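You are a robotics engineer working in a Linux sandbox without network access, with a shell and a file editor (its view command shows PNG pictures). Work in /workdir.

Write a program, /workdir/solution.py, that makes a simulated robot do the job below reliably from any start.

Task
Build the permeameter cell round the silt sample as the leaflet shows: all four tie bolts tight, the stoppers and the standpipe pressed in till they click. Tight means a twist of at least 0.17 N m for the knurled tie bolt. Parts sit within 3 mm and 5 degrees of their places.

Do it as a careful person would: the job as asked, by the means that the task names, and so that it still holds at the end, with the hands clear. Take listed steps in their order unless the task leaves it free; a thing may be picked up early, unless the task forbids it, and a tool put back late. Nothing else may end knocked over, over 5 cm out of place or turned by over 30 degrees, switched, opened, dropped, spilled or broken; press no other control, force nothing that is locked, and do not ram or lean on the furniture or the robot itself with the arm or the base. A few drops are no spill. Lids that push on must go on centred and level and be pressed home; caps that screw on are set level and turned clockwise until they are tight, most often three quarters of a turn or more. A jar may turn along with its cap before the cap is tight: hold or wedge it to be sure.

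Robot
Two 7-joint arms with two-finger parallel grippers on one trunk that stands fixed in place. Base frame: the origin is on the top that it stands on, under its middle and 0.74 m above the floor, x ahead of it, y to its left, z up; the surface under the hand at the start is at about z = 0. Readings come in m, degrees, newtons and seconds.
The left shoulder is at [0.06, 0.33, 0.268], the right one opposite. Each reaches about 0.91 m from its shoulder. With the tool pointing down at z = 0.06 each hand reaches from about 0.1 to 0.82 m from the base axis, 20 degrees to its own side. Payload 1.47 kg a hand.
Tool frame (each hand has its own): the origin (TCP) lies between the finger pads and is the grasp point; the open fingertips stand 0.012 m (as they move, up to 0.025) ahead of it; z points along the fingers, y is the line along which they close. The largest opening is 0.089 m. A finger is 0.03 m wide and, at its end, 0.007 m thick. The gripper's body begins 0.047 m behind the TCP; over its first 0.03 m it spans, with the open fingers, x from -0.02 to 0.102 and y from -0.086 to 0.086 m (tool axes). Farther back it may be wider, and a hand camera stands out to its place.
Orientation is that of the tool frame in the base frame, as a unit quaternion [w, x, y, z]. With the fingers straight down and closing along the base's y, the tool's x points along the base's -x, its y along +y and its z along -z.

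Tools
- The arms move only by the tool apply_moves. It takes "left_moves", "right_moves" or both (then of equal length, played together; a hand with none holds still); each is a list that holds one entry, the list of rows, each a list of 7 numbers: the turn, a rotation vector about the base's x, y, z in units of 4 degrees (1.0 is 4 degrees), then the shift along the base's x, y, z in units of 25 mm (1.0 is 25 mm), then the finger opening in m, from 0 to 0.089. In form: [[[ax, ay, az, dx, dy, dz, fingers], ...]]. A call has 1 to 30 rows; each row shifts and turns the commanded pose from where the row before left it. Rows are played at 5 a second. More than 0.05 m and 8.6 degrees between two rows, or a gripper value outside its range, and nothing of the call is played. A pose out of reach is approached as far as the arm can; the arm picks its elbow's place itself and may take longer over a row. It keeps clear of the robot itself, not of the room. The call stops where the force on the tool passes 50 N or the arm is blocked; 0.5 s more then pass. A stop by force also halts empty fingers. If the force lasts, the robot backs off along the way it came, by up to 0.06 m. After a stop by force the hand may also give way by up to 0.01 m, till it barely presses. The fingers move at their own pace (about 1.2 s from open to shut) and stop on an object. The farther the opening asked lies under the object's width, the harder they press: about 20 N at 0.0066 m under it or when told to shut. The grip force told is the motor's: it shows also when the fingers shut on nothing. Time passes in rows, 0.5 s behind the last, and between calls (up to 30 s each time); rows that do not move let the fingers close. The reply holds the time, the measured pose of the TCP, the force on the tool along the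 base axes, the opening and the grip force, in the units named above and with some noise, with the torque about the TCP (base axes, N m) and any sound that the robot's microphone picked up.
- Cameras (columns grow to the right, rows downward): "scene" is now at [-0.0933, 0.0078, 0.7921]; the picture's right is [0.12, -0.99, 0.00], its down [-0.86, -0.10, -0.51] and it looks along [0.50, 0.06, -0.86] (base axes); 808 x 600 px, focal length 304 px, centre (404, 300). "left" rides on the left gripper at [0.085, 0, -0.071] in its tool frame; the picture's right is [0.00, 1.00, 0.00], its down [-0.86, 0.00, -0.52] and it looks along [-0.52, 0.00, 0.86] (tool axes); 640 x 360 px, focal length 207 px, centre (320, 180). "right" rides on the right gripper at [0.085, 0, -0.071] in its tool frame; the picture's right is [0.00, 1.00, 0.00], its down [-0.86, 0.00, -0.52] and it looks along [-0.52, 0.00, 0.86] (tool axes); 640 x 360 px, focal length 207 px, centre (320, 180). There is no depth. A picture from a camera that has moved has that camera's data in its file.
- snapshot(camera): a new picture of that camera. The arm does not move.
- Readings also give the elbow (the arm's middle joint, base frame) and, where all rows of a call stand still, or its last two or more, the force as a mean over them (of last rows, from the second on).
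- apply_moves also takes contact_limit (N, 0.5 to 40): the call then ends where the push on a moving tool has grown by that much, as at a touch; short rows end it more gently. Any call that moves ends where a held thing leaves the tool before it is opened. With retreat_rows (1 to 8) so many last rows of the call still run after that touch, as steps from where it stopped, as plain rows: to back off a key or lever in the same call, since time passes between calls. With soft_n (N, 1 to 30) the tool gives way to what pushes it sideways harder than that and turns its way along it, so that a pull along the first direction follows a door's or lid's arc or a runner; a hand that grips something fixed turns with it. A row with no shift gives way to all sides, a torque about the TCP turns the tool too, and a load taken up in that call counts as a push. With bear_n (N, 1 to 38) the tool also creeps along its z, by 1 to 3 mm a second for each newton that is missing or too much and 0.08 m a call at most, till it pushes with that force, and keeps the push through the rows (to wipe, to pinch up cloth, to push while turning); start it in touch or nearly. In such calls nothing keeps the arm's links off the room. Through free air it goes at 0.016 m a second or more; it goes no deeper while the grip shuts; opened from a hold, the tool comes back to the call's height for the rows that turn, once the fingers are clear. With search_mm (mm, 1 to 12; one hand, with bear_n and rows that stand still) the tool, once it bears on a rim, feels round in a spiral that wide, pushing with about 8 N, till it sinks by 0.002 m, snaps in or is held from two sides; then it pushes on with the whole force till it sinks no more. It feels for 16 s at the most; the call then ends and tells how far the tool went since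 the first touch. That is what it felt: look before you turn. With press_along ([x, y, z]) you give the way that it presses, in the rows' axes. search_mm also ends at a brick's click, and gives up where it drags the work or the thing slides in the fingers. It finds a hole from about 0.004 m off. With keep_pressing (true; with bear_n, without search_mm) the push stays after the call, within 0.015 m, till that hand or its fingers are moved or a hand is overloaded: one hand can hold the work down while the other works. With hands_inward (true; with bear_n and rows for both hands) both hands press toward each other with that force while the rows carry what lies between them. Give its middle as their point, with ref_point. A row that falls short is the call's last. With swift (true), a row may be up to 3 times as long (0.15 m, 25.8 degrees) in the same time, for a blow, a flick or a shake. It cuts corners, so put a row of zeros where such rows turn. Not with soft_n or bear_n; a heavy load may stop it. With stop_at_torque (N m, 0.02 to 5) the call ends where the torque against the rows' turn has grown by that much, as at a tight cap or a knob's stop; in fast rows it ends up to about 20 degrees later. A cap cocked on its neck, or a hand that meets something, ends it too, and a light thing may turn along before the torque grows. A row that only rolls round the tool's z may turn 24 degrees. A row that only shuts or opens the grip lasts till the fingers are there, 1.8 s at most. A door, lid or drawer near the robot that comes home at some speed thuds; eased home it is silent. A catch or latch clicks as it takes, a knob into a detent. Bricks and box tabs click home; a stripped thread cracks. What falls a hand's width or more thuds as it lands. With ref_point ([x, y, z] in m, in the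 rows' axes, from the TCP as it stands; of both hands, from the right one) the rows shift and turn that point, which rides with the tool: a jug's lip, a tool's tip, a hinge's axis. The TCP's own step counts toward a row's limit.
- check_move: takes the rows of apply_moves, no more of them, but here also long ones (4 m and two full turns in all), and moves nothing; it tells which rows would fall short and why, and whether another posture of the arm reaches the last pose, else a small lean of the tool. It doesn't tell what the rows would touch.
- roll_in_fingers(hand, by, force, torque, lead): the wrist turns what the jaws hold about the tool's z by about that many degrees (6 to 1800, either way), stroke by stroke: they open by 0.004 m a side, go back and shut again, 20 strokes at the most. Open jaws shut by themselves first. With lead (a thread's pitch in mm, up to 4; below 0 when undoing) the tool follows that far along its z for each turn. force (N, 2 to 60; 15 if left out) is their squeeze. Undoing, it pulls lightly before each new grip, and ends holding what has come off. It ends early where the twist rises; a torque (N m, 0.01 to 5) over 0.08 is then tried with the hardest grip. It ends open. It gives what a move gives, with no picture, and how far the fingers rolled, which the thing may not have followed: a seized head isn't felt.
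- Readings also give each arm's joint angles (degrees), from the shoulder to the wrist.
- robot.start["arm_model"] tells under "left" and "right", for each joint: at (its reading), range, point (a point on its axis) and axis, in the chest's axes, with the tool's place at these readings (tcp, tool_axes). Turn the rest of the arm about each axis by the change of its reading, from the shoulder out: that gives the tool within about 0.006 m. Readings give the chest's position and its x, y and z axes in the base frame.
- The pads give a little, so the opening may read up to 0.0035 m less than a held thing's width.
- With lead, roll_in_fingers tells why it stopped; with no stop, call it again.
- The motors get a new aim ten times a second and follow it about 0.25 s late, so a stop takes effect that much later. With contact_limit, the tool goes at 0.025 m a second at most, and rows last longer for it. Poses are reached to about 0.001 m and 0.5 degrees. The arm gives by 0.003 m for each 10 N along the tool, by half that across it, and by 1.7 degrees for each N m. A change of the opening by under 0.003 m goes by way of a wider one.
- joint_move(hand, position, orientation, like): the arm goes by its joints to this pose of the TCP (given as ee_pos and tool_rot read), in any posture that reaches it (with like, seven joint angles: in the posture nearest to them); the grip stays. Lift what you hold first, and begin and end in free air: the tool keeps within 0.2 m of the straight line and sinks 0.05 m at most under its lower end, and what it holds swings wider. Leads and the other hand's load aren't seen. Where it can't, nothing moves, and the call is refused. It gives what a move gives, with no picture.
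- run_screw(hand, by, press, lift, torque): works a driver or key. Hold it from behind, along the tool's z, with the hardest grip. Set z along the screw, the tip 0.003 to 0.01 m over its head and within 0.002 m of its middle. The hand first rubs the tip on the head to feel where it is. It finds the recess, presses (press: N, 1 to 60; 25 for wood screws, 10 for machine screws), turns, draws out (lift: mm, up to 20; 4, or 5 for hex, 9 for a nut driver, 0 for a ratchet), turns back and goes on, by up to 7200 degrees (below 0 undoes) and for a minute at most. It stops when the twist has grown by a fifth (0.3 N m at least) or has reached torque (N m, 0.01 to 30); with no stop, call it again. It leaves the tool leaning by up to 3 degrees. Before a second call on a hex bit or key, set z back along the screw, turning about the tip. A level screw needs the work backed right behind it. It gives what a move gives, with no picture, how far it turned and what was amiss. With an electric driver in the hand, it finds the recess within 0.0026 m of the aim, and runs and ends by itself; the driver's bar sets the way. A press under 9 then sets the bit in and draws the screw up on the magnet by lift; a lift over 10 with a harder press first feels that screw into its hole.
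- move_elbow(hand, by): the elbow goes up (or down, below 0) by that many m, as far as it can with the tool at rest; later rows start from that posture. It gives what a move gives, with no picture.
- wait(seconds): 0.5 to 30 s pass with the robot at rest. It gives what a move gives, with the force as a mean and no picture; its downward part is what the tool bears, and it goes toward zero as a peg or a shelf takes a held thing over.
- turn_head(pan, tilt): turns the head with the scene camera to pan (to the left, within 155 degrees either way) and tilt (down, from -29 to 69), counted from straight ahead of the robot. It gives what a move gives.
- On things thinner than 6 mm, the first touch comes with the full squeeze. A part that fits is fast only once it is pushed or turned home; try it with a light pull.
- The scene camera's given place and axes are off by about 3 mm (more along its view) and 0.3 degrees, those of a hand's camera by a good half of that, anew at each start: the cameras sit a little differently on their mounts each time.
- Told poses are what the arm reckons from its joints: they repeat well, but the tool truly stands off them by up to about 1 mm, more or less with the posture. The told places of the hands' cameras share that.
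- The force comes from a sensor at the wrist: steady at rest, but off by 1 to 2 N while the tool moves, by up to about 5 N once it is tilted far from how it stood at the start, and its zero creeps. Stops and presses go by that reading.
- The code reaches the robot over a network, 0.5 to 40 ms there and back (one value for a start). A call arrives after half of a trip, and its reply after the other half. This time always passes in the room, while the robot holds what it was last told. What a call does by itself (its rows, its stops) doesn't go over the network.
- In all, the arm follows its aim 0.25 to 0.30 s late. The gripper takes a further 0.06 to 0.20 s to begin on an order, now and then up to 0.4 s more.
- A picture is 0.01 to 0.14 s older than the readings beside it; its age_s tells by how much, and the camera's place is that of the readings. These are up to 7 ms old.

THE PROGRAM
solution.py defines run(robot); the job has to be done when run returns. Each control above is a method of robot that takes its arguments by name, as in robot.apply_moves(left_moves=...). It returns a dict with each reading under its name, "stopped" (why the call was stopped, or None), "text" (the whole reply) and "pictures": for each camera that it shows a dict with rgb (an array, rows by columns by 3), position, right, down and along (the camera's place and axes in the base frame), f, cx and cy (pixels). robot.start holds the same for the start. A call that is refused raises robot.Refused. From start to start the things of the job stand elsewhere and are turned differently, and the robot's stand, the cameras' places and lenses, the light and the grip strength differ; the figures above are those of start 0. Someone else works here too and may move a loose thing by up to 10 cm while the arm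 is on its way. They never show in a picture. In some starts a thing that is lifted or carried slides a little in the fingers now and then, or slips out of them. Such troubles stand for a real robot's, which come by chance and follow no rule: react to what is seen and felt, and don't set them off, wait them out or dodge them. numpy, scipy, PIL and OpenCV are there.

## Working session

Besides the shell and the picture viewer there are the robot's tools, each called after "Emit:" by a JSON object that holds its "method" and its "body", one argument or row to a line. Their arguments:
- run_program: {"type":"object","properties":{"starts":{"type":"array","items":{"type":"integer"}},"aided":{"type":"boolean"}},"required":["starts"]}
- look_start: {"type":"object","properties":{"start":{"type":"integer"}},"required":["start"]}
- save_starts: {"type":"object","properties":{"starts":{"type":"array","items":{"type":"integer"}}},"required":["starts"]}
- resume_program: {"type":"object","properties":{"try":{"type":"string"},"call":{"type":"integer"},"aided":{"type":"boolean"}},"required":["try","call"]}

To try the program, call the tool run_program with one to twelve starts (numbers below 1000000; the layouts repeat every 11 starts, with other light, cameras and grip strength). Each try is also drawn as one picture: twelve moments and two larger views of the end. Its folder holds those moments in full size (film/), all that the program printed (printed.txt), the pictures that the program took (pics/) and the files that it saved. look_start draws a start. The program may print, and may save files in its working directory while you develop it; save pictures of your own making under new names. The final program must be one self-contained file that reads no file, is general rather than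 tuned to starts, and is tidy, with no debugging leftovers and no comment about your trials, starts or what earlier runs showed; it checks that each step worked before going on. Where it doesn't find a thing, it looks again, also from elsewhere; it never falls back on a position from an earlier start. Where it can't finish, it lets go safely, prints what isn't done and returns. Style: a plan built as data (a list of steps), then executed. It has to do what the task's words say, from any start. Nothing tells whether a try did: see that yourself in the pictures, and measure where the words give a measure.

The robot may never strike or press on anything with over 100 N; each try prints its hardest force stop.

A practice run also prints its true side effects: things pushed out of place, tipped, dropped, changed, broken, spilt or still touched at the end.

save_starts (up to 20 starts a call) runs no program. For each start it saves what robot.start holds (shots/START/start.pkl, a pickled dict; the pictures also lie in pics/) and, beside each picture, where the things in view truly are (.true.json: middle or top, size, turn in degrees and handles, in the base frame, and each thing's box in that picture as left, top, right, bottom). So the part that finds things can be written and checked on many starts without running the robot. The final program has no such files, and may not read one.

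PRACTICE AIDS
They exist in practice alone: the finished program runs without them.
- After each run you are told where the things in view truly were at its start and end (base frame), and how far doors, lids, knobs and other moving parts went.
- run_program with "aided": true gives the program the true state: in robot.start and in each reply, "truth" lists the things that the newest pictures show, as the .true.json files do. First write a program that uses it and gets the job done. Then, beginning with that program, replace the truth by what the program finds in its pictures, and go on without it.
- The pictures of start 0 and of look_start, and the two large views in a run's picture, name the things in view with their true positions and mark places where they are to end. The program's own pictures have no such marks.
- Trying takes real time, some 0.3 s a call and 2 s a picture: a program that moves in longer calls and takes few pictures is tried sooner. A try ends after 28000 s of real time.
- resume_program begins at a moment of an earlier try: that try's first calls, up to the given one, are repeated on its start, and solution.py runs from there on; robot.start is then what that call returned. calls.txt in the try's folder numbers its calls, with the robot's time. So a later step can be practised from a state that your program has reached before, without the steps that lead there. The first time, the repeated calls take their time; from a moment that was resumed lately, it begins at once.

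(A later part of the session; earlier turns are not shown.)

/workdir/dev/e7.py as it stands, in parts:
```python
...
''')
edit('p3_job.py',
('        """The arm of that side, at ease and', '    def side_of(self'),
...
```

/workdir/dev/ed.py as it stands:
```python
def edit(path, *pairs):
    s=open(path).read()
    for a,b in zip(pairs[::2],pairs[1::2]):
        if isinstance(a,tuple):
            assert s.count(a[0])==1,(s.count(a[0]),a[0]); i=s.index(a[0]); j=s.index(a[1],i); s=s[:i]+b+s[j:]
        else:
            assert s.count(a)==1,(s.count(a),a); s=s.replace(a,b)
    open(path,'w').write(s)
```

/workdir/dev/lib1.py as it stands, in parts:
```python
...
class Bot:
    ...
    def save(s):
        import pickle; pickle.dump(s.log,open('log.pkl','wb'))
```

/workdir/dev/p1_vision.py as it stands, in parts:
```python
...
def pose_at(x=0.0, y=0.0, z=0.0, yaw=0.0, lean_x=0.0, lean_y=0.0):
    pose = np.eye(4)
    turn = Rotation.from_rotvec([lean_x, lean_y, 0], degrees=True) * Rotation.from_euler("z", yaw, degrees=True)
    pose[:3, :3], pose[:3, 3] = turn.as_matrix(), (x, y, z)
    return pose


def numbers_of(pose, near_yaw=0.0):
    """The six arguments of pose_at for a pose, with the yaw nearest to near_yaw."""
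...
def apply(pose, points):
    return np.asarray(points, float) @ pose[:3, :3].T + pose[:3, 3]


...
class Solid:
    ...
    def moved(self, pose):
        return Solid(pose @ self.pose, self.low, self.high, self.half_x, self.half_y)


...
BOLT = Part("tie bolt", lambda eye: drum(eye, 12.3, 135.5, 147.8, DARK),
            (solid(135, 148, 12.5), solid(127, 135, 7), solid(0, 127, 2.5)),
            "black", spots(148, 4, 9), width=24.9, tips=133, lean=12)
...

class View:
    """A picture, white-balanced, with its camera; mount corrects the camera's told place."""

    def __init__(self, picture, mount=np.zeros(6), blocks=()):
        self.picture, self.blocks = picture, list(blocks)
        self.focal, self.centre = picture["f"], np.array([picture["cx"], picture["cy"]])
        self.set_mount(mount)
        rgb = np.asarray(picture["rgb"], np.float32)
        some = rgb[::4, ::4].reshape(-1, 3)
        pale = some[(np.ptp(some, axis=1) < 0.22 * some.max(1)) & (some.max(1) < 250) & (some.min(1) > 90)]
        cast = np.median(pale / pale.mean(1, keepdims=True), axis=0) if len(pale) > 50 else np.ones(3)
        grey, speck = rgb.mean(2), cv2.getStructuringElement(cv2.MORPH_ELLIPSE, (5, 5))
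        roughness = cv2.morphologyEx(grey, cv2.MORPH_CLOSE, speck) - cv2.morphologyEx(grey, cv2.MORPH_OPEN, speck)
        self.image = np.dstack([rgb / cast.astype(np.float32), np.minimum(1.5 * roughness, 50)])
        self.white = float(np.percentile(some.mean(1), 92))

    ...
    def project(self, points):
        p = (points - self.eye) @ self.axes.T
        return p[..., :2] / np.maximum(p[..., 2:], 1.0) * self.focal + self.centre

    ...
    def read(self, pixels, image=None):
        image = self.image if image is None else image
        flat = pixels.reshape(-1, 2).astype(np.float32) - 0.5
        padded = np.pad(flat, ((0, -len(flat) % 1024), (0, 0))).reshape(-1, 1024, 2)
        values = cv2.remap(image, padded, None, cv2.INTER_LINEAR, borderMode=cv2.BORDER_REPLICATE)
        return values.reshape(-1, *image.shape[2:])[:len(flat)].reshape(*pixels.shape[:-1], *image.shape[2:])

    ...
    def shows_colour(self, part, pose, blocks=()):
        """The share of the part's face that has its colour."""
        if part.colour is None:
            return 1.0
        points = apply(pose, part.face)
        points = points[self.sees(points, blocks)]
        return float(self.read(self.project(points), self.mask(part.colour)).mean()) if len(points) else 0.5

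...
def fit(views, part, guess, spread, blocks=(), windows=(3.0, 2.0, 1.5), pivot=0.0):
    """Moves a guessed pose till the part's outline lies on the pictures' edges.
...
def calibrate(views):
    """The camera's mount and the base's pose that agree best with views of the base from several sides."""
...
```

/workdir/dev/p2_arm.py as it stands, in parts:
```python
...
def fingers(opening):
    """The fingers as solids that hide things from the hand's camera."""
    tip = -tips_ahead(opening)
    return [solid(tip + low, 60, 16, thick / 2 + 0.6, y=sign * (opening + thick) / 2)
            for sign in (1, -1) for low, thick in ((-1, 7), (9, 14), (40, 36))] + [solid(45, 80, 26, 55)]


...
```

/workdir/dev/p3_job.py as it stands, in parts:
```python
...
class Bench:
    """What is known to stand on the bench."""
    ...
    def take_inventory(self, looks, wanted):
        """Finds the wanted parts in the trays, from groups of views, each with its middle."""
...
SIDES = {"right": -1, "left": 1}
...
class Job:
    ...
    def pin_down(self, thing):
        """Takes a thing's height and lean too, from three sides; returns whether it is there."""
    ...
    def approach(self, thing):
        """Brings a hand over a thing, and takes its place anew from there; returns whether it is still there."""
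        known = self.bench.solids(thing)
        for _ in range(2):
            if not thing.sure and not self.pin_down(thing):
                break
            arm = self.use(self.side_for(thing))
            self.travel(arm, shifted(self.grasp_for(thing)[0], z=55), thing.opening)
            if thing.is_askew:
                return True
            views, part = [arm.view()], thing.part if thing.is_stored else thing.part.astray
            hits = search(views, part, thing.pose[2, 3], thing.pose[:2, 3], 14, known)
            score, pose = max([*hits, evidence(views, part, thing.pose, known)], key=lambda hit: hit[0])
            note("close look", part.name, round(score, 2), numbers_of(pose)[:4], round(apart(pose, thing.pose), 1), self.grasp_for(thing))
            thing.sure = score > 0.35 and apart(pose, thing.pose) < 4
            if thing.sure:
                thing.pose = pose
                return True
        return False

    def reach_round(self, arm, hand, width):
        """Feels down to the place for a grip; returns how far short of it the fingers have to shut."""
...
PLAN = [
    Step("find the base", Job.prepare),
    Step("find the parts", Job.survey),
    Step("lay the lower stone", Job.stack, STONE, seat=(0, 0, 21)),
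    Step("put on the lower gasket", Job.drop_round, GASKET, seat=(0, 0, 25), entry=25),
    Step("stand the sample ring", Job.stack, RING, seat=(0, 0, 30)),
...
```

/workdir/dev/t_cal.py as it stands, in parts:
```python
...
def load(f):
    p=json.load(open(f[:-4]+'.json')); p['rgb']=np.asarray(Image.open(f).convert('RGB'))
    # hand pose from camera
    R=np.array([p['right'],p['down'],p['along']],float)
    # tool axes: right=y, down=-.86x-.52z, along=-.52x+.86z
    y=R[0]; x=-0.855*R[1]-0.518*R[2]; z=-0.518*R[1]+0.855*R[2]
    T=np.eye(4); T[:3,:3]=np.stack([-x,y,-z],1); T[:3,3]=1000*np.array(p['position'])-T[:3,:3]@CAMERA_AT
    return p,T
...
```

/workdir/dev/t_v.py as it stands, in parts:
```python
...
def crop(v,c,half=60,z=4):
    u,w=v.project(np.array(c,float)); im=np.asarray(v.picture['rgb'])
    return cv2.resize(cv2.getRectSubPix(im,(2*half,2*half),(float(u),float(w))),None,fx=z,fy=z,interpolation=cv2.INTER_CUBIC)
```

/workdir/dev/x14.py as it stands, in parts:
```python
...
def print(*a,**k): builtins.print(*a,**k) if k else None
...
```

```bash
cd /workdir/dev; sed -n '/^def fit/,/^def evidence/p' p1_vision.py; ls ../runs/040_start4009/pics | sort -n | grep png | head -20 | tr '\n' ' '
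```

```text
def fit(views, part, guess, spread, blocks=(), windows=(3.0, 2.0, 1.5), pivot=0.0):
    """Moves a guessed pose till the part's outline lies on the pictures' edges.

    spread is how far each of the six numbers may be off, in the guess's frame and about a
    point that lies pivot up the part's axis.
    """
    spread = np.array(spread, float)
    free, change = np.flatnonzero(spread), np.zeros(6)

    def posed(numbers):
        return guess @ pose_at(z=pivot) @ pose_at(*numbers) @ pose_at(z=-pivot)

    def missed(numbers):
        return np.concatenate([misses(view, posed(numbers), m) for view, m in matches])

    for window in windows:
        matches = [(view, m) for view in views if (m := match_outline(view, part, posed(change), window, blocks))]
        if not matches:
            return Fit(guess, 0.0, 0.0)
        miss, strength = missed(change), np.concatenate([m[3] for _, m in matches])
        slopes = np.stack([missed(change + 0.1 * np.eye(6)[k]) - miss for k in free], 1) / 0.1
        step, prior = np.zeros(len(free)), (0.8 / spread[free]) ** 2
        for scale in np.geomspace(window, 0.4, 6):
            weight = strength / (1 + ((miss + slopes @ step) / scale) ** 2)
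            step = -np.linalg.solve(slopes.T @ (weight[:, None] * slopes) + np.diag(prior),
                                    slopes.T @ (weight * miss) + prior * change[free])
        change[free] += step
    match = np.mean(strength * (abs(miss + slopes @ step) < 0.9))
    return Fit(posed(change), float(match), sum(m[4] for _, m in matches) / len(views))


def slide_of(view, part, pose):
    """How far below a pose a held part shows."""
    fits = [fit([view], part, pose @ pose_at(z=-down), (0.25, 0.25, 1.5, 0, 0, 0), windows=(2.0, 1.5)) for down in (0, 3, 6, 9)]
    best = max(fits, key=lambda f: f.match + 0.13 * (f is fits[0]))
    return -(inverse(pose) @ best.pose)[2, 3]


def find_round(view, part, places, most=6):
    """Which of some places a round part may stand at, as fits, best first."""
    places = places[view.in_frame(view.project(places + [0, 0, part.height / 2]))]
    share = np.ones(len(places))
    if part.colour and len(places):
        mask = view.mask(part.colour)
        places = places[view.read(view.project(places[:, None] + part.face[::4]), mask).mean(1) > 0.45]
        if len(places):
            share = view.read(view.project(places[:, None] + part.face), mask).mean(1)
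    if not len(places):
        return []
    score, to_eye = np.zeros(len(places)), view.eye - places
    distance = np.hypot(to_eye[:, 0], to_eye[:, 1])
    band = (distance // 25).astype(int)
    for k in np.unique(band):
        these = band == k
        samples = part.samples((25 * k + 12.5, 0, to_eye[0, 2]))[::2]
        ahead = to_eye[these] * [1, 1, 0] / np.maximum(distance[these, None], 1e-6)
        axes = np.stack([ahead, np.cross([0, 0, 1], ahead), np.tile([0, 0, 1.0], (len(ahead), 1))], 1)
        score[these] = view.agreement(places[these, None] + samples[:, :3] @ axes, samples[:, 3:6] @ axes,
                                      samples[:, 6:]).mean(1) * share[these]
    fits = []
    while len(fits) < most and score.max() > 0.12:
        place = places[np.argmax(score)]
        score[np.linalg.norm(places - place, axis=1) < 1.2 * part.radius] = 0
        fits.append(fit([view], part, pose_at(*place), ON_LEVEL, windows=(2.0, 1.5)))
    return sorted(fits, key=lambda f: -f.match)


def votes(view, part, posture, places, spread):
    """How well a part shows in a posture, shifted to each of some places that lie close together."""
    pose, origins = pose_at(*places.mean(0)) @ posture, np.float32((places - view.eye) @ view.axes.T)

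    def pixels_of(points):
        p = origins[:, None] + np.float32(apply(posture, points) @ view.axes.T)
        scale = float(view.focal) / np.maximum(p[..., 2], 1)
        return [np.clip(p[..., k] * scale + float(view.centre[k]), 0, view.image.shape[1 - k] - 1).astype(int) for k in (1, 0)]

    samples = part.samples(apply(inverse(pose), view.eye))[::2]
    normals, cue = view.normals(apply(pose, samples[:, :3]), samples[:, 3:6] @ pose[:3, :3].T)[1], samples[0, 6:]
    ways = np.round(np.arctan2(normals[:, 1], normals[:, 0]) * 8 / np.pi).astype(int) + 8 * (samples[:, 6:] != cue).any(1)
    score = view.edge_maps(tuple(cue), spread)[ways % 16, *pixels_of(samples[:, :3])].mean(1)
    return score * (0.4 + 0.6 * view.mask(part.colour)[*pixels_of(part.face)].mean(1)) if part.colour else score


def likely_postures(views, part, places, most):
    """The poses, resting on one of some places, that a round part most looks to be in."""
    tiles = places[:, :2] // 90 @ [1, 1000]
    postures = [part.resting(tilt, toward) for tilt, step in ((0, 360), (15, 60), (30, 36), (45, 30), (68, 30), (90, 15))
                for toward in range(0, 180 if tilt == 90 and part.reversible else 360, step)]
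    scores = np.zeros((len(postures), len(places)))
    for tile in np.unique(tiles):
        scores[:, tiles == tile] = [sum(votes(v, part, p, places[tiles == tile], 3) for v in views) for p in postures]
    middles, axes = places + np.array([part.middle(p) for p in postures])[:, None], np.array(postures)[:, :3, 2]
    for _ in range(most if len(places) else 0):
        best = np.unravel_index(scores.argmax(), scores.shape)
        near, alike = np.linalg.norm(middles - middles[best], axis=2) < 12, abs(axes @ axes[best[0]]) > 0.9
        scores *= np.where(near, 0.93 * ~alike[:, None], 1)
        yield pose_at(*places[best[1]]) @ postures[best[0]]


def clearness(views, part, pose):
    return np.mean([votes(view, part, pose, np.zeros((1, 3)), 1) for view in views])


def find_astray(views, part, places, known, guesses=10):
    """Where a part is, whether it stands, leans or lies: pairs of score and pose, best first."""
    if part is HEAD:
        poses = [fit(views, part, found.pose, (8, 8, 8, 5, 12, 12), known, (8.0, 6.0, 4.0, 3.0, 2.0, 1.5), 10).pose
                 for view in views for z in (TRAY_FLOOR, 25) for found in find_head(view, z)]
    elif part.reversible:
        poses = [fit(views, part.astray, guess, (4, 4, 4, 0, 12, 12), known, (3.0, 2.5, 2.0, 1.5), part.height / 2).pose
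                 for guess in likely_postures(views, part.astray, places, guesses)]
    else:       # a slender part stands only in its holder
        low, high = places.min(0), places.max(0)
        hits = search(views, part, part.stored_at, (low + high) / 2, (high - low)[:2].max() / 2, known)
        return [(0.75 * score, pose) for score, pose in hits]
    hits = [(clearness(views, part.astray, pose), upward(pose, part.height) if part.reversible else pose) for pose in poses]
    return sorted(hits, key=lambda hit: -hit[0])


def levelled(views, part, pose, known):
    """The pose in which a part stands on the bench or in its tray, where that fits about as well as the given one."""
    top = apply(pose, (0, 0, part.height))
    level = min((0, TRAY_FLOOR, part.stored_at), key=lambda z: abs(z + part.height - top[2]) - 0.7 * (z == part.stored_at))
    spread = TURNING if part is HEAD else ON_LEVEL
    found = fit(views, part.astray, pose_at(*top[:2], level, yaw_of(pose)), spread, known).pose
    standing = pose_at(*found[:2, 3], level, yaw_of(found))
    scores = [clearness(views, part.astray, p) for p in (standing, pose)]
    note("levelled", scores, level, top, tilt_of(pose))
    return standing if scores[0] > scores[1] - 0.05 else pose


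def grid(around, reach, heights, step):
    span = np.arange(-reach, reach + step / 2, step)
    return np.stack(np.meshgrid(around[0] + span, around[1] + span, list(heights)), -1).reshape(-1, 3)


def blobs(view, colour, z, least_area):
    """The outlines, on the level z, of the patches of a colour that are at least so large."""
    contours, _ = cv2.findContours(view.mask(colour).astype(np.uint8), cv2.RETR_EXTERNAL, cv2.CHAIN_APPROX_NONE)
    outlines = [view.on_level(c[:, 0] + 0.5, z)[:, :2].astype(np.float32) for c in contours]
    return [o for o in outlines if np.isfinite(o).all() and cv2.contourArea(o) >= least_area]


def find_base(view, blocks=()):
    """The base, told by its four brass sockets; None if it does not show."""
    centres = [o.mean(0) for o in blobs(view, "brass", 27, 60) if cv2.contourArea(o) < 900]
    guesses = []
    for a, b in combinations(centres, 2):
        if abs(np.linalg.norm(b - a) - 2 * np.hypot(*CORNERS[0])) < 8:
            for x, y in CORNERS[1:3]:
                guess = pose_at(*(a + b) / 2, 0, bearing(b - a) - bearing((x, y)))
                sockets = apply(guess, [(*c, 0) for c in CORNERS])[:, None, :2]
                if (np.linalg.norm(sockets - np.array(centres), axis=2).min(1) < 8).sum() >= 3:
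                    guesses.append(guess)
    best = max((fit([view], BASE, g, TURNING, blocks, (4.0, 2.5, 1.5)) for g in guesses), key=lambda f: f.match, default=None)
    return best if best and best.match > 0.4 else None


def find_head(view, z):
    """The head plate, told by its colour, as fits, best first."""
    fits = []
    for outline in blobs(view, "teal", z + 16, 5000):
        centre, sides, turn = cv2.minAreaRect(outline)
        if max(sides) < 170:
            guess = pose_at(*centre, z, turn + (90 if sides[0] < sides[1] else 0))
            fits.append(fit([view], HEAD, guess, TURNING, windows=(8.0, 5.0, 3.0, 2.0, 1.5)))
    return sorted(fits, key=lambda f: -f.match)


def calibrate(views):
    """The camera's mount and the base's pose that agree best with views of the base from several sides."""
    fits = [find_base(view) for view in views]
    if not all(fits):
        raise Trouble("the base does not show in every view")
    first = fits[0].pose
    poses = [fit([v], BASE, facing(f.pose, first), (20, 20, 5, 20, 0, 0)).pose for v, f in zip(views, fits)]
    matches = [match_outline(v, BASE, pose, 1.5) for v, pose in zip(views, poses)]
    spread = np.array([2, 2, 4, 0.2, 0.2, 0.2])

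    def residuals(x):
        for view in views:
            view.set_mount(x[:6])
        pose = pose_at(x[6], x[7], 0, x[8])
        return np.concatenate([misses(v, pose, m) * m[3] for v, m in zip(views, matches)] + [2.0 * x[:6] / spread])

    best = least_squares(residuals, np.r_[np.zeros(6), first[:2, 3], yaw_of(first)], loss="soft_l1", f_scale=0.5).x
    base = pose_at(best[6], best[7], 0, best[8])
    if np.median(abs(residuals(best))) > 1 or any(apart(fit([v], BASE, base, TURNING).pose, base) > 1 for v in views):
        raise Trouble("the views of the base do not agree")
    return best[:6], base


def evidence(views, part, pose, blocks):
000_left.png 000_right.png 000_scene.png 009_right.png 012_right.png 015_right.png 022_left.png 025_left.png 028_left.png 032_left.png 035_left.png 037_left.png 041_right.png 044_right.png 046_right.png 050_left.png 053_left.png 055_left.png 063_right.png 065_right.png 
```

```bash
cd /workdir/dev; cat > t_f.py <<'E'
# views of a final-build run, from its pics
exec(open('t_v.py').read())
import json,glob
from PIL import Image
def raw(run,n,side):
    f=f'../runs/{run}/pics/{n:03d}_{side}'; p=json.load(open(f+'.json')); p['rgb']=np.asarray(Image.open(f+'.png').convert('RGB')); return p
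def hand_of(p):
    A=np.array([p['right'],p['down'],p['along']]).T; T=np.array([[0,1,0],[-.855,0,-.518],[-.518,0,.855]]).T
    R=A@np.linalg.inv(T); h=np.eye(4); h[:3,:3]=R*[-1,1,-1]; h[:3,3]=1000*np.array(p['position'])-R@[85,0,-71]; return h
def fviews(run):
    N={s:sorted(int(f.split('/')[-1].split('_')[0]) for f in glob.glob(f'../runs/{run}/pics/*_{s}.png')) for s in SIDES}
    M={}
    for s in SIDES:
        M[s],base=calibrate([View(p,blocks=[f.moved(hand_of(p)) for f in fingers(89)]) for p in [raw(run,n,s) for n in N[s][1:4]]])
    def view(n,w=37):
        s='left' if n in N['left'] else 'right'; p=raw(run,n,s); return View(p,M[s],[f.moved(hand_of(p)) for f in fingers(w)])
    return view,N,base,M
E
cat > t_b1.py <<'E'
exec(open('t_f.py').read())
view,N,base,M=fviews('040_start4009'); print(M,numbers_of(base))
B=[(344,334),(343,388),(342,442),(341,496)]
for n,w in [(32,89),(35,89),(37,89),(448,37),(450,37),(453,37),(457,37),(461,37),(463,37),(465,37)]:
    v=view(n,w); out=[]
    for b in B:
        f=fit([v],BOLT,pose_at(*b,4),(2,2,.15,0,0,0),(),(2.,1.5)); 
        px=v.read(v.project(apply(f.pose,BOLT.face))).mean(0); r,g,bb=px[:3]+2
        out.append(f'm{f.match:.2f} s{f.seen:.1f} c{v.shows_colour(BOLT,f.pose):.2f} L{(r+g+bb)/3/v.white:.2f} w{(r-bb)/(r+bb):.2f} rg{(r-g)/g:.2f}')
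    rgb=np.asarray(v.picture['rgb'],float); print(n,round(v.white),np.round(np.median(rgb.reshape(-1,3),0)/np.median(v.image[...,:3].reshape(-1,3),0),2),' | '.join(out))
E
python3 t_b1.py
```

```text
{'right': array([-0.2 , -0.51,  0.53,  0.11,  0.03,  0.01]), 'left': array([ 0.44,  1.37, -2.76,  0.01,  0.01,  0.  ])} [475.06 167.93   0.   -78.29   0.     0.  ]
32 184 [0.87 1.04 1.09] m1.00 s0.5 c0.50 L0.33 w-0.07 rg-0.07 | m0.81 s0.5 c0.50 L0.29 w-0.08 rg-0.09 | m0.88 s0.5 c0.50 L0.28 w-0.08 rg-0.08 | m1.00 s0.5 c0.50 L0.27 w-0.08 rg-0.09
35 168 [0.86 1.04 1.1 ] m0.00 s0.0 c0.50 L0.13 w-0.11 rg-0.13 | m0.00 s0.0 c0.50 L0.17 w-0.09 rg-0.10 | m1.00 s1.0 c1.00 L0.26 w-0.09 rg-0.08 | m0.91 s1.0 c1.00 L0.24 w-0.09 rg-0.10
37 171 [0.86 1.04 1.1 ] m0.85 s0.9 c1.00 L0.23 w-0.09 rg-0.09 | m0.96 s0.7 c1.00 L0.22 w-0.09 rg-0.09 | m0.97 s1.0 c1.00 L0.20 w-0.11 rg-0.11 | m0.81 s1.0 c1.00 L0.18 w-0.11 rg-0.11
448 166 [1. 1. 1.] m0.66 s1.0 c0.00 L0.32 w-0.20 rg-0.22 | m0.85 s1.0 c0.00 L0.25 w-0.21 rg-0.23 | m0.71 s1.0 c0.00 L0.22 w-0.20 rg-0.24 | m0.94 s1.0 c0.00 L0.22 w-0.21 rg-0.24
450 154 [1. 1. 1.] m0.93 s0.8 c0.00 L0.25 w-0.21 rg-0.23 | m0.85 s1.0 c0.00 L0.23 w-0.21 rg-0.24 | m0.89 s1.0 c0.00 L0.22 w-0.21 rg-0.24 | m0.76 s1.0 c0.00 L0.22 w-0.21 rg-0.25
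453 192 [0.87 1.04 1.09] m0.97 s1.0 c1.00 L0.24 w-0.09 rg-0.08 | m0.94 s1.0 c1.00 L0.22 w-0.09 rg-0.09 | m1.00 s1.0 c1.00 L0.21 w-0.10 rg-0.10 | m0.77 s0.6 c1.00 L0.18 w-0.11 rg-0.11
457 149 [0.86 1.04 1.1 ] m0.79 s1.0 c0.92 L0.32 w-0.10 rg-0.09 | m0.79 s1.0 c0.99 L0.31 w-0.09 rg-0.07 | m0.85 s1.0 c1.00 L0.29 w-0.09 rg-0.08 | m0.67 s1.0 c1.00 L0.22 w-0.11 rg-0.10
461 190 [0.87 1.04 1.09] m0.00 s0.0 c0.50 L0.15 w-0.10 rg-0.10 | m0.88 s1.0 c1.00 L0.22 w-0.09 rg-0.09 | m1.00 s0.3 c1.00 L0.24 w-0.06 rg-0.07 | m0.84 s0.4 c1.00 L0.20 w-0.10 rg-0.10
463 167 [0.86 1.04 1.1 ] m0.85 s1.0 c0.98 L0.27 w-0.08 rg-0.07 | m0.85 s1.0 c1.00 L0.25 w-0.09 rg-0.08 | m0.89 s0.8 c1.00 L0.23 w-0.10 rg-0.09 | m0.90 s1.0 c1.00 L0.20 w-0.11 rg-0.10
465 192 [0.87 1.04 1.09] m0.94 s1.0 c1.00 L0.24 w-0.09 rg-0.08 | m0.89 s0.8 c1.00 L0.22 w-0.09 rg-0.09 | m1.00 s1.0 c1.00 L0.20 w-0.10 rg-0.09 | m0.89 s0.5 c1.00 L0.18 w-0.11 rg-0.11
```

```bash
cd /workdir/dev; ls ../shots | wc -l; cat > t_wb.py <<'E'
import numpy as np,glob,sys
from PIL import Image
np.set_printoptions(precision=2,suppress=True,linewidth=170)
def old(some):
    pale = some[(np.ptp(some, axis=1) < 0.22 * some.max(1)) & (some.max(1) < 250) & (some.min(1) > 90)]
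    return np.median(pale / pale.mean(1, keepdims=True), axis=0) if len(pale) > 50 else np.ones(3)
def new(some):
    white=np.percentile(some.mean(1),92); cast=np.ones(3)
    bright=some[(some.max(1)<250)&(some.mean(1)>0.5*min(white,200))]
    for tol in (0.5,0.22):
        even=bright/cast; pale=bright[np.ptp(even,axis=1)<tol*even.max(1)]
        if len(pale)>50: cast=np.median(pale/pale.mean(1,keepdims=True),axis=0)
    return cast
for d in sorted(glob.glob('../runs/0[34][90]_start40*')+glob.glob('../runs/029_*')+glob.glob('../runs/026_*')):
    for s in ('left','right'):
        fs=sorted(glob.glob(d+f'/pics/*_{s}.png'))[:70:2]; O=[];Nw=[];W=[]
        for f in fs:
            some=np.asarray(Image.open(f).convert('RGB'),np.float32)[::4,::4].reshape(-1,3); O.append(old(some)); Nw.append(new(some)); W.append(np.percentile(some.mean(1),92))
        O,Nw=np.array(O),np.array(Nw); w=lambda c:(c[:,0]-c[:,2])/2
        print(d[-4:],s[0],'white',int(min(W)),int(max(W)),'cast',np.median(Nw,0),'old w',np.percentile(w(O),[0,100]),'new w',np.percentile(w(Nw),[0,100]),'maxdiff %.3f'%abs(w(O)-w(Nw)).max())
E
python3 t_wb.py
```

```text
11
2000 l white 131 193 cast [1. 1. 1.] old w [-0.    0.01] new w [-0.    0.01] maxdiff 0.001
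2000 r white 160 215 cast [0.98 1.   1.02] old w [-0.03 -0.02] new w [-0.03 -0.02] maxdiff 0.002
2001 l white 171 231 cast [1.05 0.99 0.96] old w [0.04 0.05] new w [0.04 0.05] maxdiff 0.001
2001 r white 208 252 cast [1.02 1.   0.98] old w [0.01 0.02] new w [0.01 0.02] maxdiff 0.001
2002 l white 115 202 cast [0.99 1.01 0.99] old w [-0.01  0.  ] new w [-0.01  0.  ] maxdiff 0.001
2002 r white 171 208 cast [1.02 1.   0.98] old w [0.01 0.02] new w [0.01 0.02] maxdiff 0.001
2003 l white 180 243 cast [1.01 1.02 0.98] old w [0.01 0.02] new w [0.01 0.02] maxdiff 0.001
2003 r white 199 246 cast [1.02 1.01 0.98] old w [0.02 0.04] new w [-0.3   0.04] maxdiff 0.321
2004 l white 164 242 cast [0.99 0.98 1.03] old w [-0.04 -0.02] new w [-0.04 -0.02] maxdiff 0.001
2004 r white 191 247 cast [0.96 0.99 1.05] old w [-0.07 -0.04] new w [-0.32 -0.04] maxdiff 0.250
2005 l white 150 220 cast [1.02 1.   0.98] old w [0.01 0.03] new w [-0.28  0.03] maxdiff 0.297
2005 r white 175 238 cast [1.02 0.99 0.99] old w [0.01 0.02] new w [0.01 0.02] maxdiff 0.000
2006 l white 165 208 cast [1.03 1.01 0.95] old w [0.04 0.04] new w [0.04 0.04] maxdiff 0.000
2006 r white 152 214 cast [1.04 1.01 0.95] old w [0.04 0.09] new w [0.04 0.09] maxdiff 0.005
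2007 l white 143 209 cast [1.04 0.99 0.97] old w [0.03 0.04] new w [0.03 0.04] maxdiff 0.001
2007 r white 168 214 cast [1.03 0.99 0.98] old w [0.02 0.03] new w [0.02 0.03] maxdiff 0.001
3000 l white 136 183 cast [1.06 1.   0.94] old w [0.05 0.06] new w [0.05 0.07] maxdiff 0.008
3000 r white 157 200 cast [1.04 1.   0.95] old w [0.04 0.05] new w [0.04 0.05] maxdiff 0.002
3001 l white 163 249 cast [1.04 1.   0.96] old w [0.03 0.04] new w [0.04 0.04] maxdiff 0.001
3001 r white 195 236 cast [1.04 1.   0.97] old w [0.02 0.04] new w [0.02 0.04] maxdiff 0.000
3003 l white 180 254 cast [1.04 1.01 0.96] old w [0.04 0.06] new w [-0.29  0.06] maxdiff 0.327
3003 r white 202 251 cast [1.05 1.01 0.95] old w [0.04 0.06] new w [-0.23  0.05] maxdiff 0.290
3005 l white 169 240 cast [1.   0.99 1.01] old w [-0.01 -0.  ] new w [-0.01 -0.  ] maxdiff 0.002
3005 r white 149 183 cast [1.   1.   1.01] old w [-0.01  0.  ] new w [-0.01  0.  ] maxdiff 0.001
3007 l white 147 239 cast [1.04 0.99 0.96] old w [0.04 0.05] new w [0.04 0.05] maxdiff 0.001
3007 r white 206 253 cast [1.01 1.   0.99] old w [0.01 0.01] new w [-0.31  0.01] maxdiff 0.323
3008 l white 169 242 cast [0.96 0.99 1.04] old w [-0.04 -0.04] new w [-0.04 -0.04] maxdiff 0.000
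3008 r white 193 234 cast [0.96 1.   1.04] old w [-0.05 -0.04] new w [-0.05 -0.04] maxdiff 0.001
4000 l white 144 224 cast [1.01 1.01 0.98] old w [0.01 0.02] new w [0.01 0.02] maxdiff 0.002
4000 r white 177 212 cast [1.01 1.   0.99] old w [0.   0.01] new w [0.   0.01] maxdiff 0.000
4001 l white 117 207 cast [1.05 0.99 0.96] old w [0.04 0.05] new w [-0.04  0.05] maxdiff 0.088
4001 r white 166 226 cast [1.03 0.99 0.99] old w [0.01 0.03] new w [0.01 0.03] maxdiff 0.001
4002 l white 133 206 cast [0.98 1.01 1.01] old w [-0.02 -0.01] new w [-0.03 -0.01] maxdiff 0.003
4002 r white 159 194 cast [1.   1.01 0.99] old w [-0.    0.01] new w [-0.    0.01] maxdiff 0.000
4003 l white 159 246 cast [1.08 1.   0.92] old w [0.07 0.09] new w [0.07 0.09] maxdiff 0.002
4003 r white 190 235 cast [1.03 1.01 0.96] old w [0.01 0.04] new w [0.01 0.04] maxdiff 0.001
4004 l white 116 195 cast [1.05 0.99 0.95] old w [0.04 0.06] new w [0.04 0.06] maxdiff 0.004
4004 r white 140 181 cast [1. 1. 1.] old w [-0.    0.03] new w [-0.    0.03] maxdiff 0.003
4005 l white 156 248 cast [1.06 1.   0.94] old w [0.06 0.07] new w [0.06 0.07] maxdiff 0.003
4005 r white 170 216 cast [1.02 1.   0.97] old w [0.02 0.03] new w [0.02 0.03] maxdiff 0.001
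4006 l white 156 241 cast [1.01 1.   0.99] old w [0.01 0.02] new w [0.01 0.02] maxdiff 0.001
4006 r white 171 233 cast [1.01 1.   0.99] old w [0.01 0.03] new w [0.01 0.03] maxdiff 0.001
4007 l white 169 242 cast [1.03 1.   0.97] old w [0.03 0.04] new w [0.03 0.04] maxdiff 0.000
4007 r white 215 252 cast [1.02 1.   0.98] old w [0.01 0.02] new w [-0.27  0.02] maxdiff 0.286
4008 l white 148 226 cast [0.99 0.99 1.02] old w [-0.03  0.01] new w [-0.03  0.01] maxdiff 0.021
4008 r white 179 243 cast [1.02 0.99 0.99] old w [-0.01  0.02] new w [-0.01  0.02] maxdiff 0.001
4009 l white 138 207 cast [0.84 1.04 1.13] old w [-0.12  0.  ] new w [-0.15 -0.14] maxdiff 0.146
4009 r white 174 217 cast [1.01 1.01 0.98] old w [0.01 0.02] new w [0.01 0.02] maxdiff 0.000
4010 l white 155 229 cast [0.98 1.   1.02] old w [-0.02 -0.01] new w [-0.02 -0.01] maxdiff 0.002
4010 r white 189 245 cast [1.01 1.   0.99] old w [0.01 0.02] new w [0.01 0.02] maxdiff 0.001
4011 l white 144 227 cast [1.05 0.99 0.95] old w [0.05 0.05] new w [0.05 0.05] maxdiff 0.001
4011 r white 127 162 cast [1.01 0.99 1.  ] old w [0.   0.01] new w [-0.    0.01] maxdiff 0.003
```

```bash
cd /workdir/dev; python3 - <<'E'
s=open('t_wb.py').read()
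a=s.index('def new'); b=s.index('for d in')
s=s[:a]+'''def new(some):
    def tint(p): return np.median(p/p.mean(1,keepdims=True),axis=0)
    some=some[some.max(1)<250]
    whitest=some[np.argsort(some.min(1))[-len(some)//30:]]
    even=some/tint(whitest)
    return tint(np.vstack([whitest,some[(np.ptp(even,axis=1)<0.2*even.max(1))&(even.min(1)>90)]]))
'''+s[b:]
s=s.replace("[:70:2]","[:130:2]").replace("        print(d[-4:]","        G=[]\n        if abs(O-Nw).max()>0.012: print(d[-4:]").replace("glob.glob('../runs/026_*')","glob.glob('../runs/02[46]_*')+glob.glob('../runs/03[2-6]_*')")
open('t_wb.py','w').write(s)
E
python3 t_wb.py
```

```text
1006 r white 207 249 cast [1.09 0.99 0.92] old w [0.06 0.11] new w [0.07 0.12] maxdiff 0.065
2006 r white 152 214 cast [1.05 1.01 0.94] old w [0.04 0.09] new w [0.04 0.09] maxdiff 0.018
3029 l white 187 187 cast [1.12 0.99 0.89] old w [0.1 0.1] new w [0.11 0.11] maxdiff 0.018
3029 l white 177 200 cast [1.12 0.99 0.89] old w [0.09 0.1 ] new w [0.1  0.12] maxdiff 0.020
3029 r white 184 235 cast [1.1  0.98 0.92] old w [0.06 0.1 ] new w [0.07 0.1 ] maxdiff 0.020
3029 l white 154 224 cast [1.12 0.99 0.89] old w [0.06 0.11] new w [0.09 0.13] maxdiff 0.057
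3029 r white 189 229 cast [1.1  0.98 0.92] old w [0.06 0.1 ] new w [0.06 0.11] maxdiff 0.017
4009 l white 138 216 cast [0.84 1.04 1.13] old w [-0.12  0.  ] new w [-0.15 -0.14] maxdiff 0.146
```

```bash
cd /workdir/dev; cp p1_vision.py p1_v39.py; python3 - <<'E'
from ed import edit
edit('p1_vision.py',
"""        pale = some[(np.ptp(some, axis=1) < 0.22 * some.max(1)) & (some.max(1) < 250) & (some.min(1) > 90)]
        cast = np.median(pale / pale.mean(1, keepdims=True), axis=0) if len(pale) > 50 else np.ones(3)
""","",
"np.dstack([rgb / cast.astype(np.float32), ","np.dstack([rgb / cast_of(some[some.max(1) < 250]), ",
"""class View:
""",'''def cast_of(pixels):
    """A picture's colour cast: the tint of its whitest pixels, and of the light ones that are like them."""
    tints = pixels / np.maximum(pixels.mean(1, keepdims=True), 1)
    whitest = pixels.min(1) >= np.percentile(pixels.min(1), 96.7)
    even = pixels / np.median(tints[whitest], axis=0)
    return np.median(tints[whitest | (np.ptp(even, axis=1) < 0.2 * even.max(1)) & (even.min(1) > 90)], axis=0)


class View:
''')
edit('p3_job.py',
"""            if not thing.sure and not self.pin_down(thing):
                break
""","""            if not thing.sure and not self.pin_down(thing):
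                return False
""",
"""                thing.pose = pose
                return True
        return False

    def reach_round""","""                thing.pose = pose
                return True
        return thing.is_plain       # three other views have just shown it in its holder

    def reach_round""")
E
python3 t_b1.py; cat > t_b2.py <<'E'
exec(open('t_f.py').read())
view,N,base,M=fviews('040_start4009'); print(view(32).image.dtype)
def note(*a): print(*a)
b=Bench(base); mids=[np.array([470,base[1,3]+y]) for y in (280,-280)]
b.take_inventory([([view(n,89) for n in (32,35,37)],mids[0]),([view(n,89) for n in (41,44,46)],mids[1])],Counter(s.part for s in PLAN if s.part))
E
python3 t_b2.py; grep -h "close look" ../runs/029*/trace.txt ../runs/02[78]*/trace.txt ../runs/025*/trace.txt 2>/dev/null | sed -e 's/np.float[0-9]*//g' | awk '{k=$4; s=($5 ~ /^[0-9(]/)?$5:$6; if($5 !~ /^[0-9(]/) k=$4"_"$5; gsub(/[()]/,"",s); print k, s}' | sort -k1,1 -k2,2n | awk '{a[$1]=a[$1]" "$2} END{for(k in a) print k, substr(a[k],1,60)}'
```

```text
{'right': array([-0.2 , -0.53,  0.53,  0.1 ,  0.03,  0.01]), 'left': array([ 0.47,  1.39, -2.79,  0.01,  0.01,  0.  ])} [475.07 167.89   0.   -78.3    0.     0.  ]
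32 184 [0.84 1.03 1.13] m1.00 s0.5 c0.50 L0.33 w-0.04 rg-0.05 | m0.81 s0.5 c0.50 L0.29 w-0.05 rg-0.06 | m0.88 s0.5 c0.50 L0.28 w-0.05 rg-0.05 | m1.00 s0.5 c0.50 L0.27 w-0.05 rg-0.06
35 168 [0.84 1.04 1.13] m0.00 s0.0 c0.50 L0.13 w-0.08 rg-0.11 | m0.00 s0.0 c0.50 L0.17 w-0.06 rg-0.08 | m1.00 s1.0 c1.00 L0.26 w-0.06 rg-0.06 | m0.91 s1.0 c1.00 L0.24 w-0.06 rg-0.07
37 171 [0.84 1.04 1.13] m0.89 s0.9 c1.00 L0.23 w-0.06 rg-0.07 | m0.96 s0.7 c1.00 L0.22 w-0.07 rg-0.07 | m0.97 s1.0 c1.00 L0.20 w-0.08 rg-0.09 | m0.79 s1.0 c1.00 L0.18 w-0.08 rg-0.09
448 166 [0.84 1.04 1.13] m0.65 s1.0 c1.00 L0.31 w-0.06 rg-0.05 | m0.83 s1.0 c1.00 L0.25 w-0.07 rg-0.06 | m0.69 s1.0 c1.00 L0.21 w-0.07 rg-0.07 | m0.94 s1.0 c1.00 L0.21 w-0.07 rg-0.07
450 154 [0.84 1.03 1.13] m0.90 s0.8 c1.00 L0.25 w-0.07 rg-0.06 | m0.85 s1.0 c1.00 L0.23 w-0.07 rg-0.08 | m0.85 s1.0 c1.00 L0.22 w-0.07 rg-0.08 | m0.76 s1.0 c1.00 L0.22 w-0.08 rg-0.09
453 192 [0.84 1.04 1.13] m0.94 s1.0 c1.00 L0.24 w-0.06 rg-0.05 | m0.94 s1.0 c1.00 L0.22 w-0.07 rg-0.06 | m1.00 s1.0 c1.00 L0.21 w-0.07 rg-0.08 | m0.76 s0.6 c1.00 L0.18 w-0.08 rg-0.09
457 149 [0.84 1.04 1.13] m0.83 s1.0 c0.92 L0.32 w-0.07 rg-0.07 | m0.79 s1.0 c0.99 L0.31 w-0.06 rg-0.05 | m0.87 s1.0 c1.00 L0.29 w-0.06 rg-0.05 | m0.67 s1.0 c1.00 L0.22 w-0.08 rg-0.08
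461 190 [0.84 1.04 1.13] m0.00 s0.0 c0.50 L0.15 w-0.07 rg-0.08 | m0.88 s1.0 c1.00 L0.22 w-0.07 rg-0.06 | m1.00 s0.3 c1.00 L0.24 w-0.04 rg-0.04 | m0.83 s0.4 c1.00 L0.20 w-0.07 rg-0.08
463 167 [0.84 1.04 1.13] m0.85 s1.0 c1.00 L0.27 w-0.05 rg-0.05 | m0.85 s1.0 c1.00 L0.25 w-0.06 rg-0.06 | m0.89 s0.8 c1.00 L0.23 w-0.07 rg-0.07 | m0.90 s1.0 c1.00 L0.20 w-0.08 rg-0.08
465 192 [0.84 1.04 1.13] m0.94 s1.0 c1.00 L0.24 w-0.06 rg-0.05 | m0.89 s0.8 c1.00 L0.22 w-0.06 rg-0.06 | m1.00 s1.0 c1.00 L0.20 w-0.07 rg-0.07 | m0.89 s0.5 c1.00 L0.18 w-0.08 rg-0.09
float32
   found head plate 0.9 [567.43 418.12] 2.9
   found sample ring 0.93 [418.46 -29.31] 0.2
   found porous stone 1.0 [ 579.09 -131.46] 0.3
   found porous stone 1.0 [578.03 -27.47] -0.5
   found stopper 1.0 [418.02 415.67] 0.1
   found stopper 1.0 [419.27 355.89] -0.4
   found bolt bush 0.98 [477.   443.91] 0.8
   found bolt bush 0.98 [476.16 498.02] 1.3
   found bolt bush 0.95 [478.01 389.56] 0.6
   found bolt bush 0.86 [479.   335.59] 0.2
   found tie bolt 0.9 [343.98 442.19] -0.8
   found tie bolt 0.81 [344.72 388.25] -0.2
   found tie bolt 0.79 [345.53 334.67] -1.2
   found tie bolt 0.77 [343.29 495.75] -0.6
   found standpipe 0.74 [415.86 475.99] 4.0
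   found rubber gasket 0.82 [ 500.71 -132.03] -1.2
   found rubber gasket 0.81 [500.02 -28.34] -1.1
   found cell spring 0.86 [ 418.95 -133.18] 0.3
   found cell collar 0.89 [340.5  -81.68] -0.2
tie_bolt  0.54 0.54 0.55 0.55 0.56 0.57 0.57 0.57 0.57 0.59 0.59 0.59
porous_stone  0.0 0.25 0.53 0.54 0.55 0.56 0.66 0.67 0.67 0.68 0.69 0.69 
rubber_gasket  0.57 0.6 0.62 0.62 0.62 0.63 0.63 0.63 0.63 0.63 0.63 0.64 
bolt_bush  0.71 0.71 0.73 0.73 0.73 0.73 0.73 0.73 0.73 0.73 0.73 0.73
cell_spring  0.06 0.48 0.54 0.57 0.59 0.6 0.6 0.61 0.61 0.64 0.64 0.64 0
stopper  0.75 0.75 0.75 0.75 0.75 0.75 0.75 0.75 0.75 0.75 0.75 0.75
standpipe  0.49 0.5 0.6 0.61 0.65 0.67 0.7 0.72 0.74
cell_collar  0.63 0.64 0.64 0.64 0.65 0.65 0.66 0.66 0.67 0.67 0.68 0.68
sample_ring  0.54 0.56 0.56 0.56 0.57 0.57 0.57 0.57 0.58 0.59 0.59 0.59
head_plate  0.59 0.59 0.6 0.6 0.61 0.63 0.63 0.64 0.64 0.66 0.66 0.66 0
```

```bash
cd /workdir/runs/040_start4008; python3 - <<'E'
import json,glob,numpy as np
from PIL import Image
fs=sorted(glob.glob('pics/*_right.json'),key=lambda f:int(f.split('/')[1].split('_')[0]))
sel=fs[16:40]
print([f[5:8] for f in sel])
W=Image.new('RGB',(1600,1080))
for k,f in enumerate(sel[:24]):
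    i=Image.open(f[:-5]+'.png').crop((160,0,480,270)).resize((266,270)); W.paste(i,((k%6)*266,(k//6)*270))
W.save('/tmp/m.png')
E
grep -n "^def ring_outline" -A22 /workdir/dev/p1_vision.py; grep -n "^def upward" -A6 /workdir/dev/p1_vision.py
```

```text
['102', '110', '118', '123', '144', '147', '149', '165', '168', '170', '174', '180', '183', '189', '193', '198', '202', '207', '211', '218', '221', '226', '234', '240']
265:def ring_outline(eye):
266-    return [arc((0, 0, 55.7), 27, ANY)] + bore(eye, 22.8, 52, 55.7, against(WARM))
267-
268-
269-def ring_anywhere(eye):
270-    return drum(eye, 27, 0.3, 55.7, ANY) + bore(eye, 22.8, 52, 55.7, ANY)
271-
272-
273-def collar_outline(eye, cue=LIGHT):
274-    return drum(eye, 29.1, 0, 43.6, cue) + bore(eye, 23, 0, 43.6, cue)
275-
276-
277-def head_outline(eye):
278-    holes = [edge for x, y in CORNERS for edge in bore(eye, 5.6, 4.3, 14.4, TEAL, x, y)]
279-    return slab(eye, 57.4, 45.5, 4.3, 14.4, TEAL) + holes + [arc((k * PORT_PITCH, 0, 35.7), 7.1, WARM) for k in (-1, 0, 1)]
280-
281-
282-BASE = Part("base", base_outline, (solid(0, 20, 75, 58), *[solid(20, 33, 9, x=x, y=y) for x, y in CORNERS]), stored_at=0)
283-OUTLET = solid(0, 18, 98, 8)        # the room left to the base's outlet, at whichever end that is
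284-STONE = Part("porous stone", lambda eye: drum(eye, 22, 0.4, 12.3, WARM), (solid(0, 13, 22),),
285-             "stone", spots(13, 8, 17), width=44, tips=2.5, squeeze=5, feeler=30, reversible=True)
286-GASKET = Part("rubber gasket", lambda eye: drum(eye, 29.1, 0.4, 4.6, DARK) + bore(eye, 22.8, 0.4, 4.6, DARK),
287-              (solid(0, 5, 29),), "black", spots(5, 26), stored_at=12, width=11.7, tips=-3.5, squeeze=5,
65:def upward(pose, height):
66-    """The pose of a part that is the same upside down, told so that its axis does not point down."""
67-    return pose if pose[2, 2] >= 0 else pose @ pose_at(z=height, lean_x=180)
68-
69-
70-def apart(a, b):
71-    """Level distance between two poses."""
```

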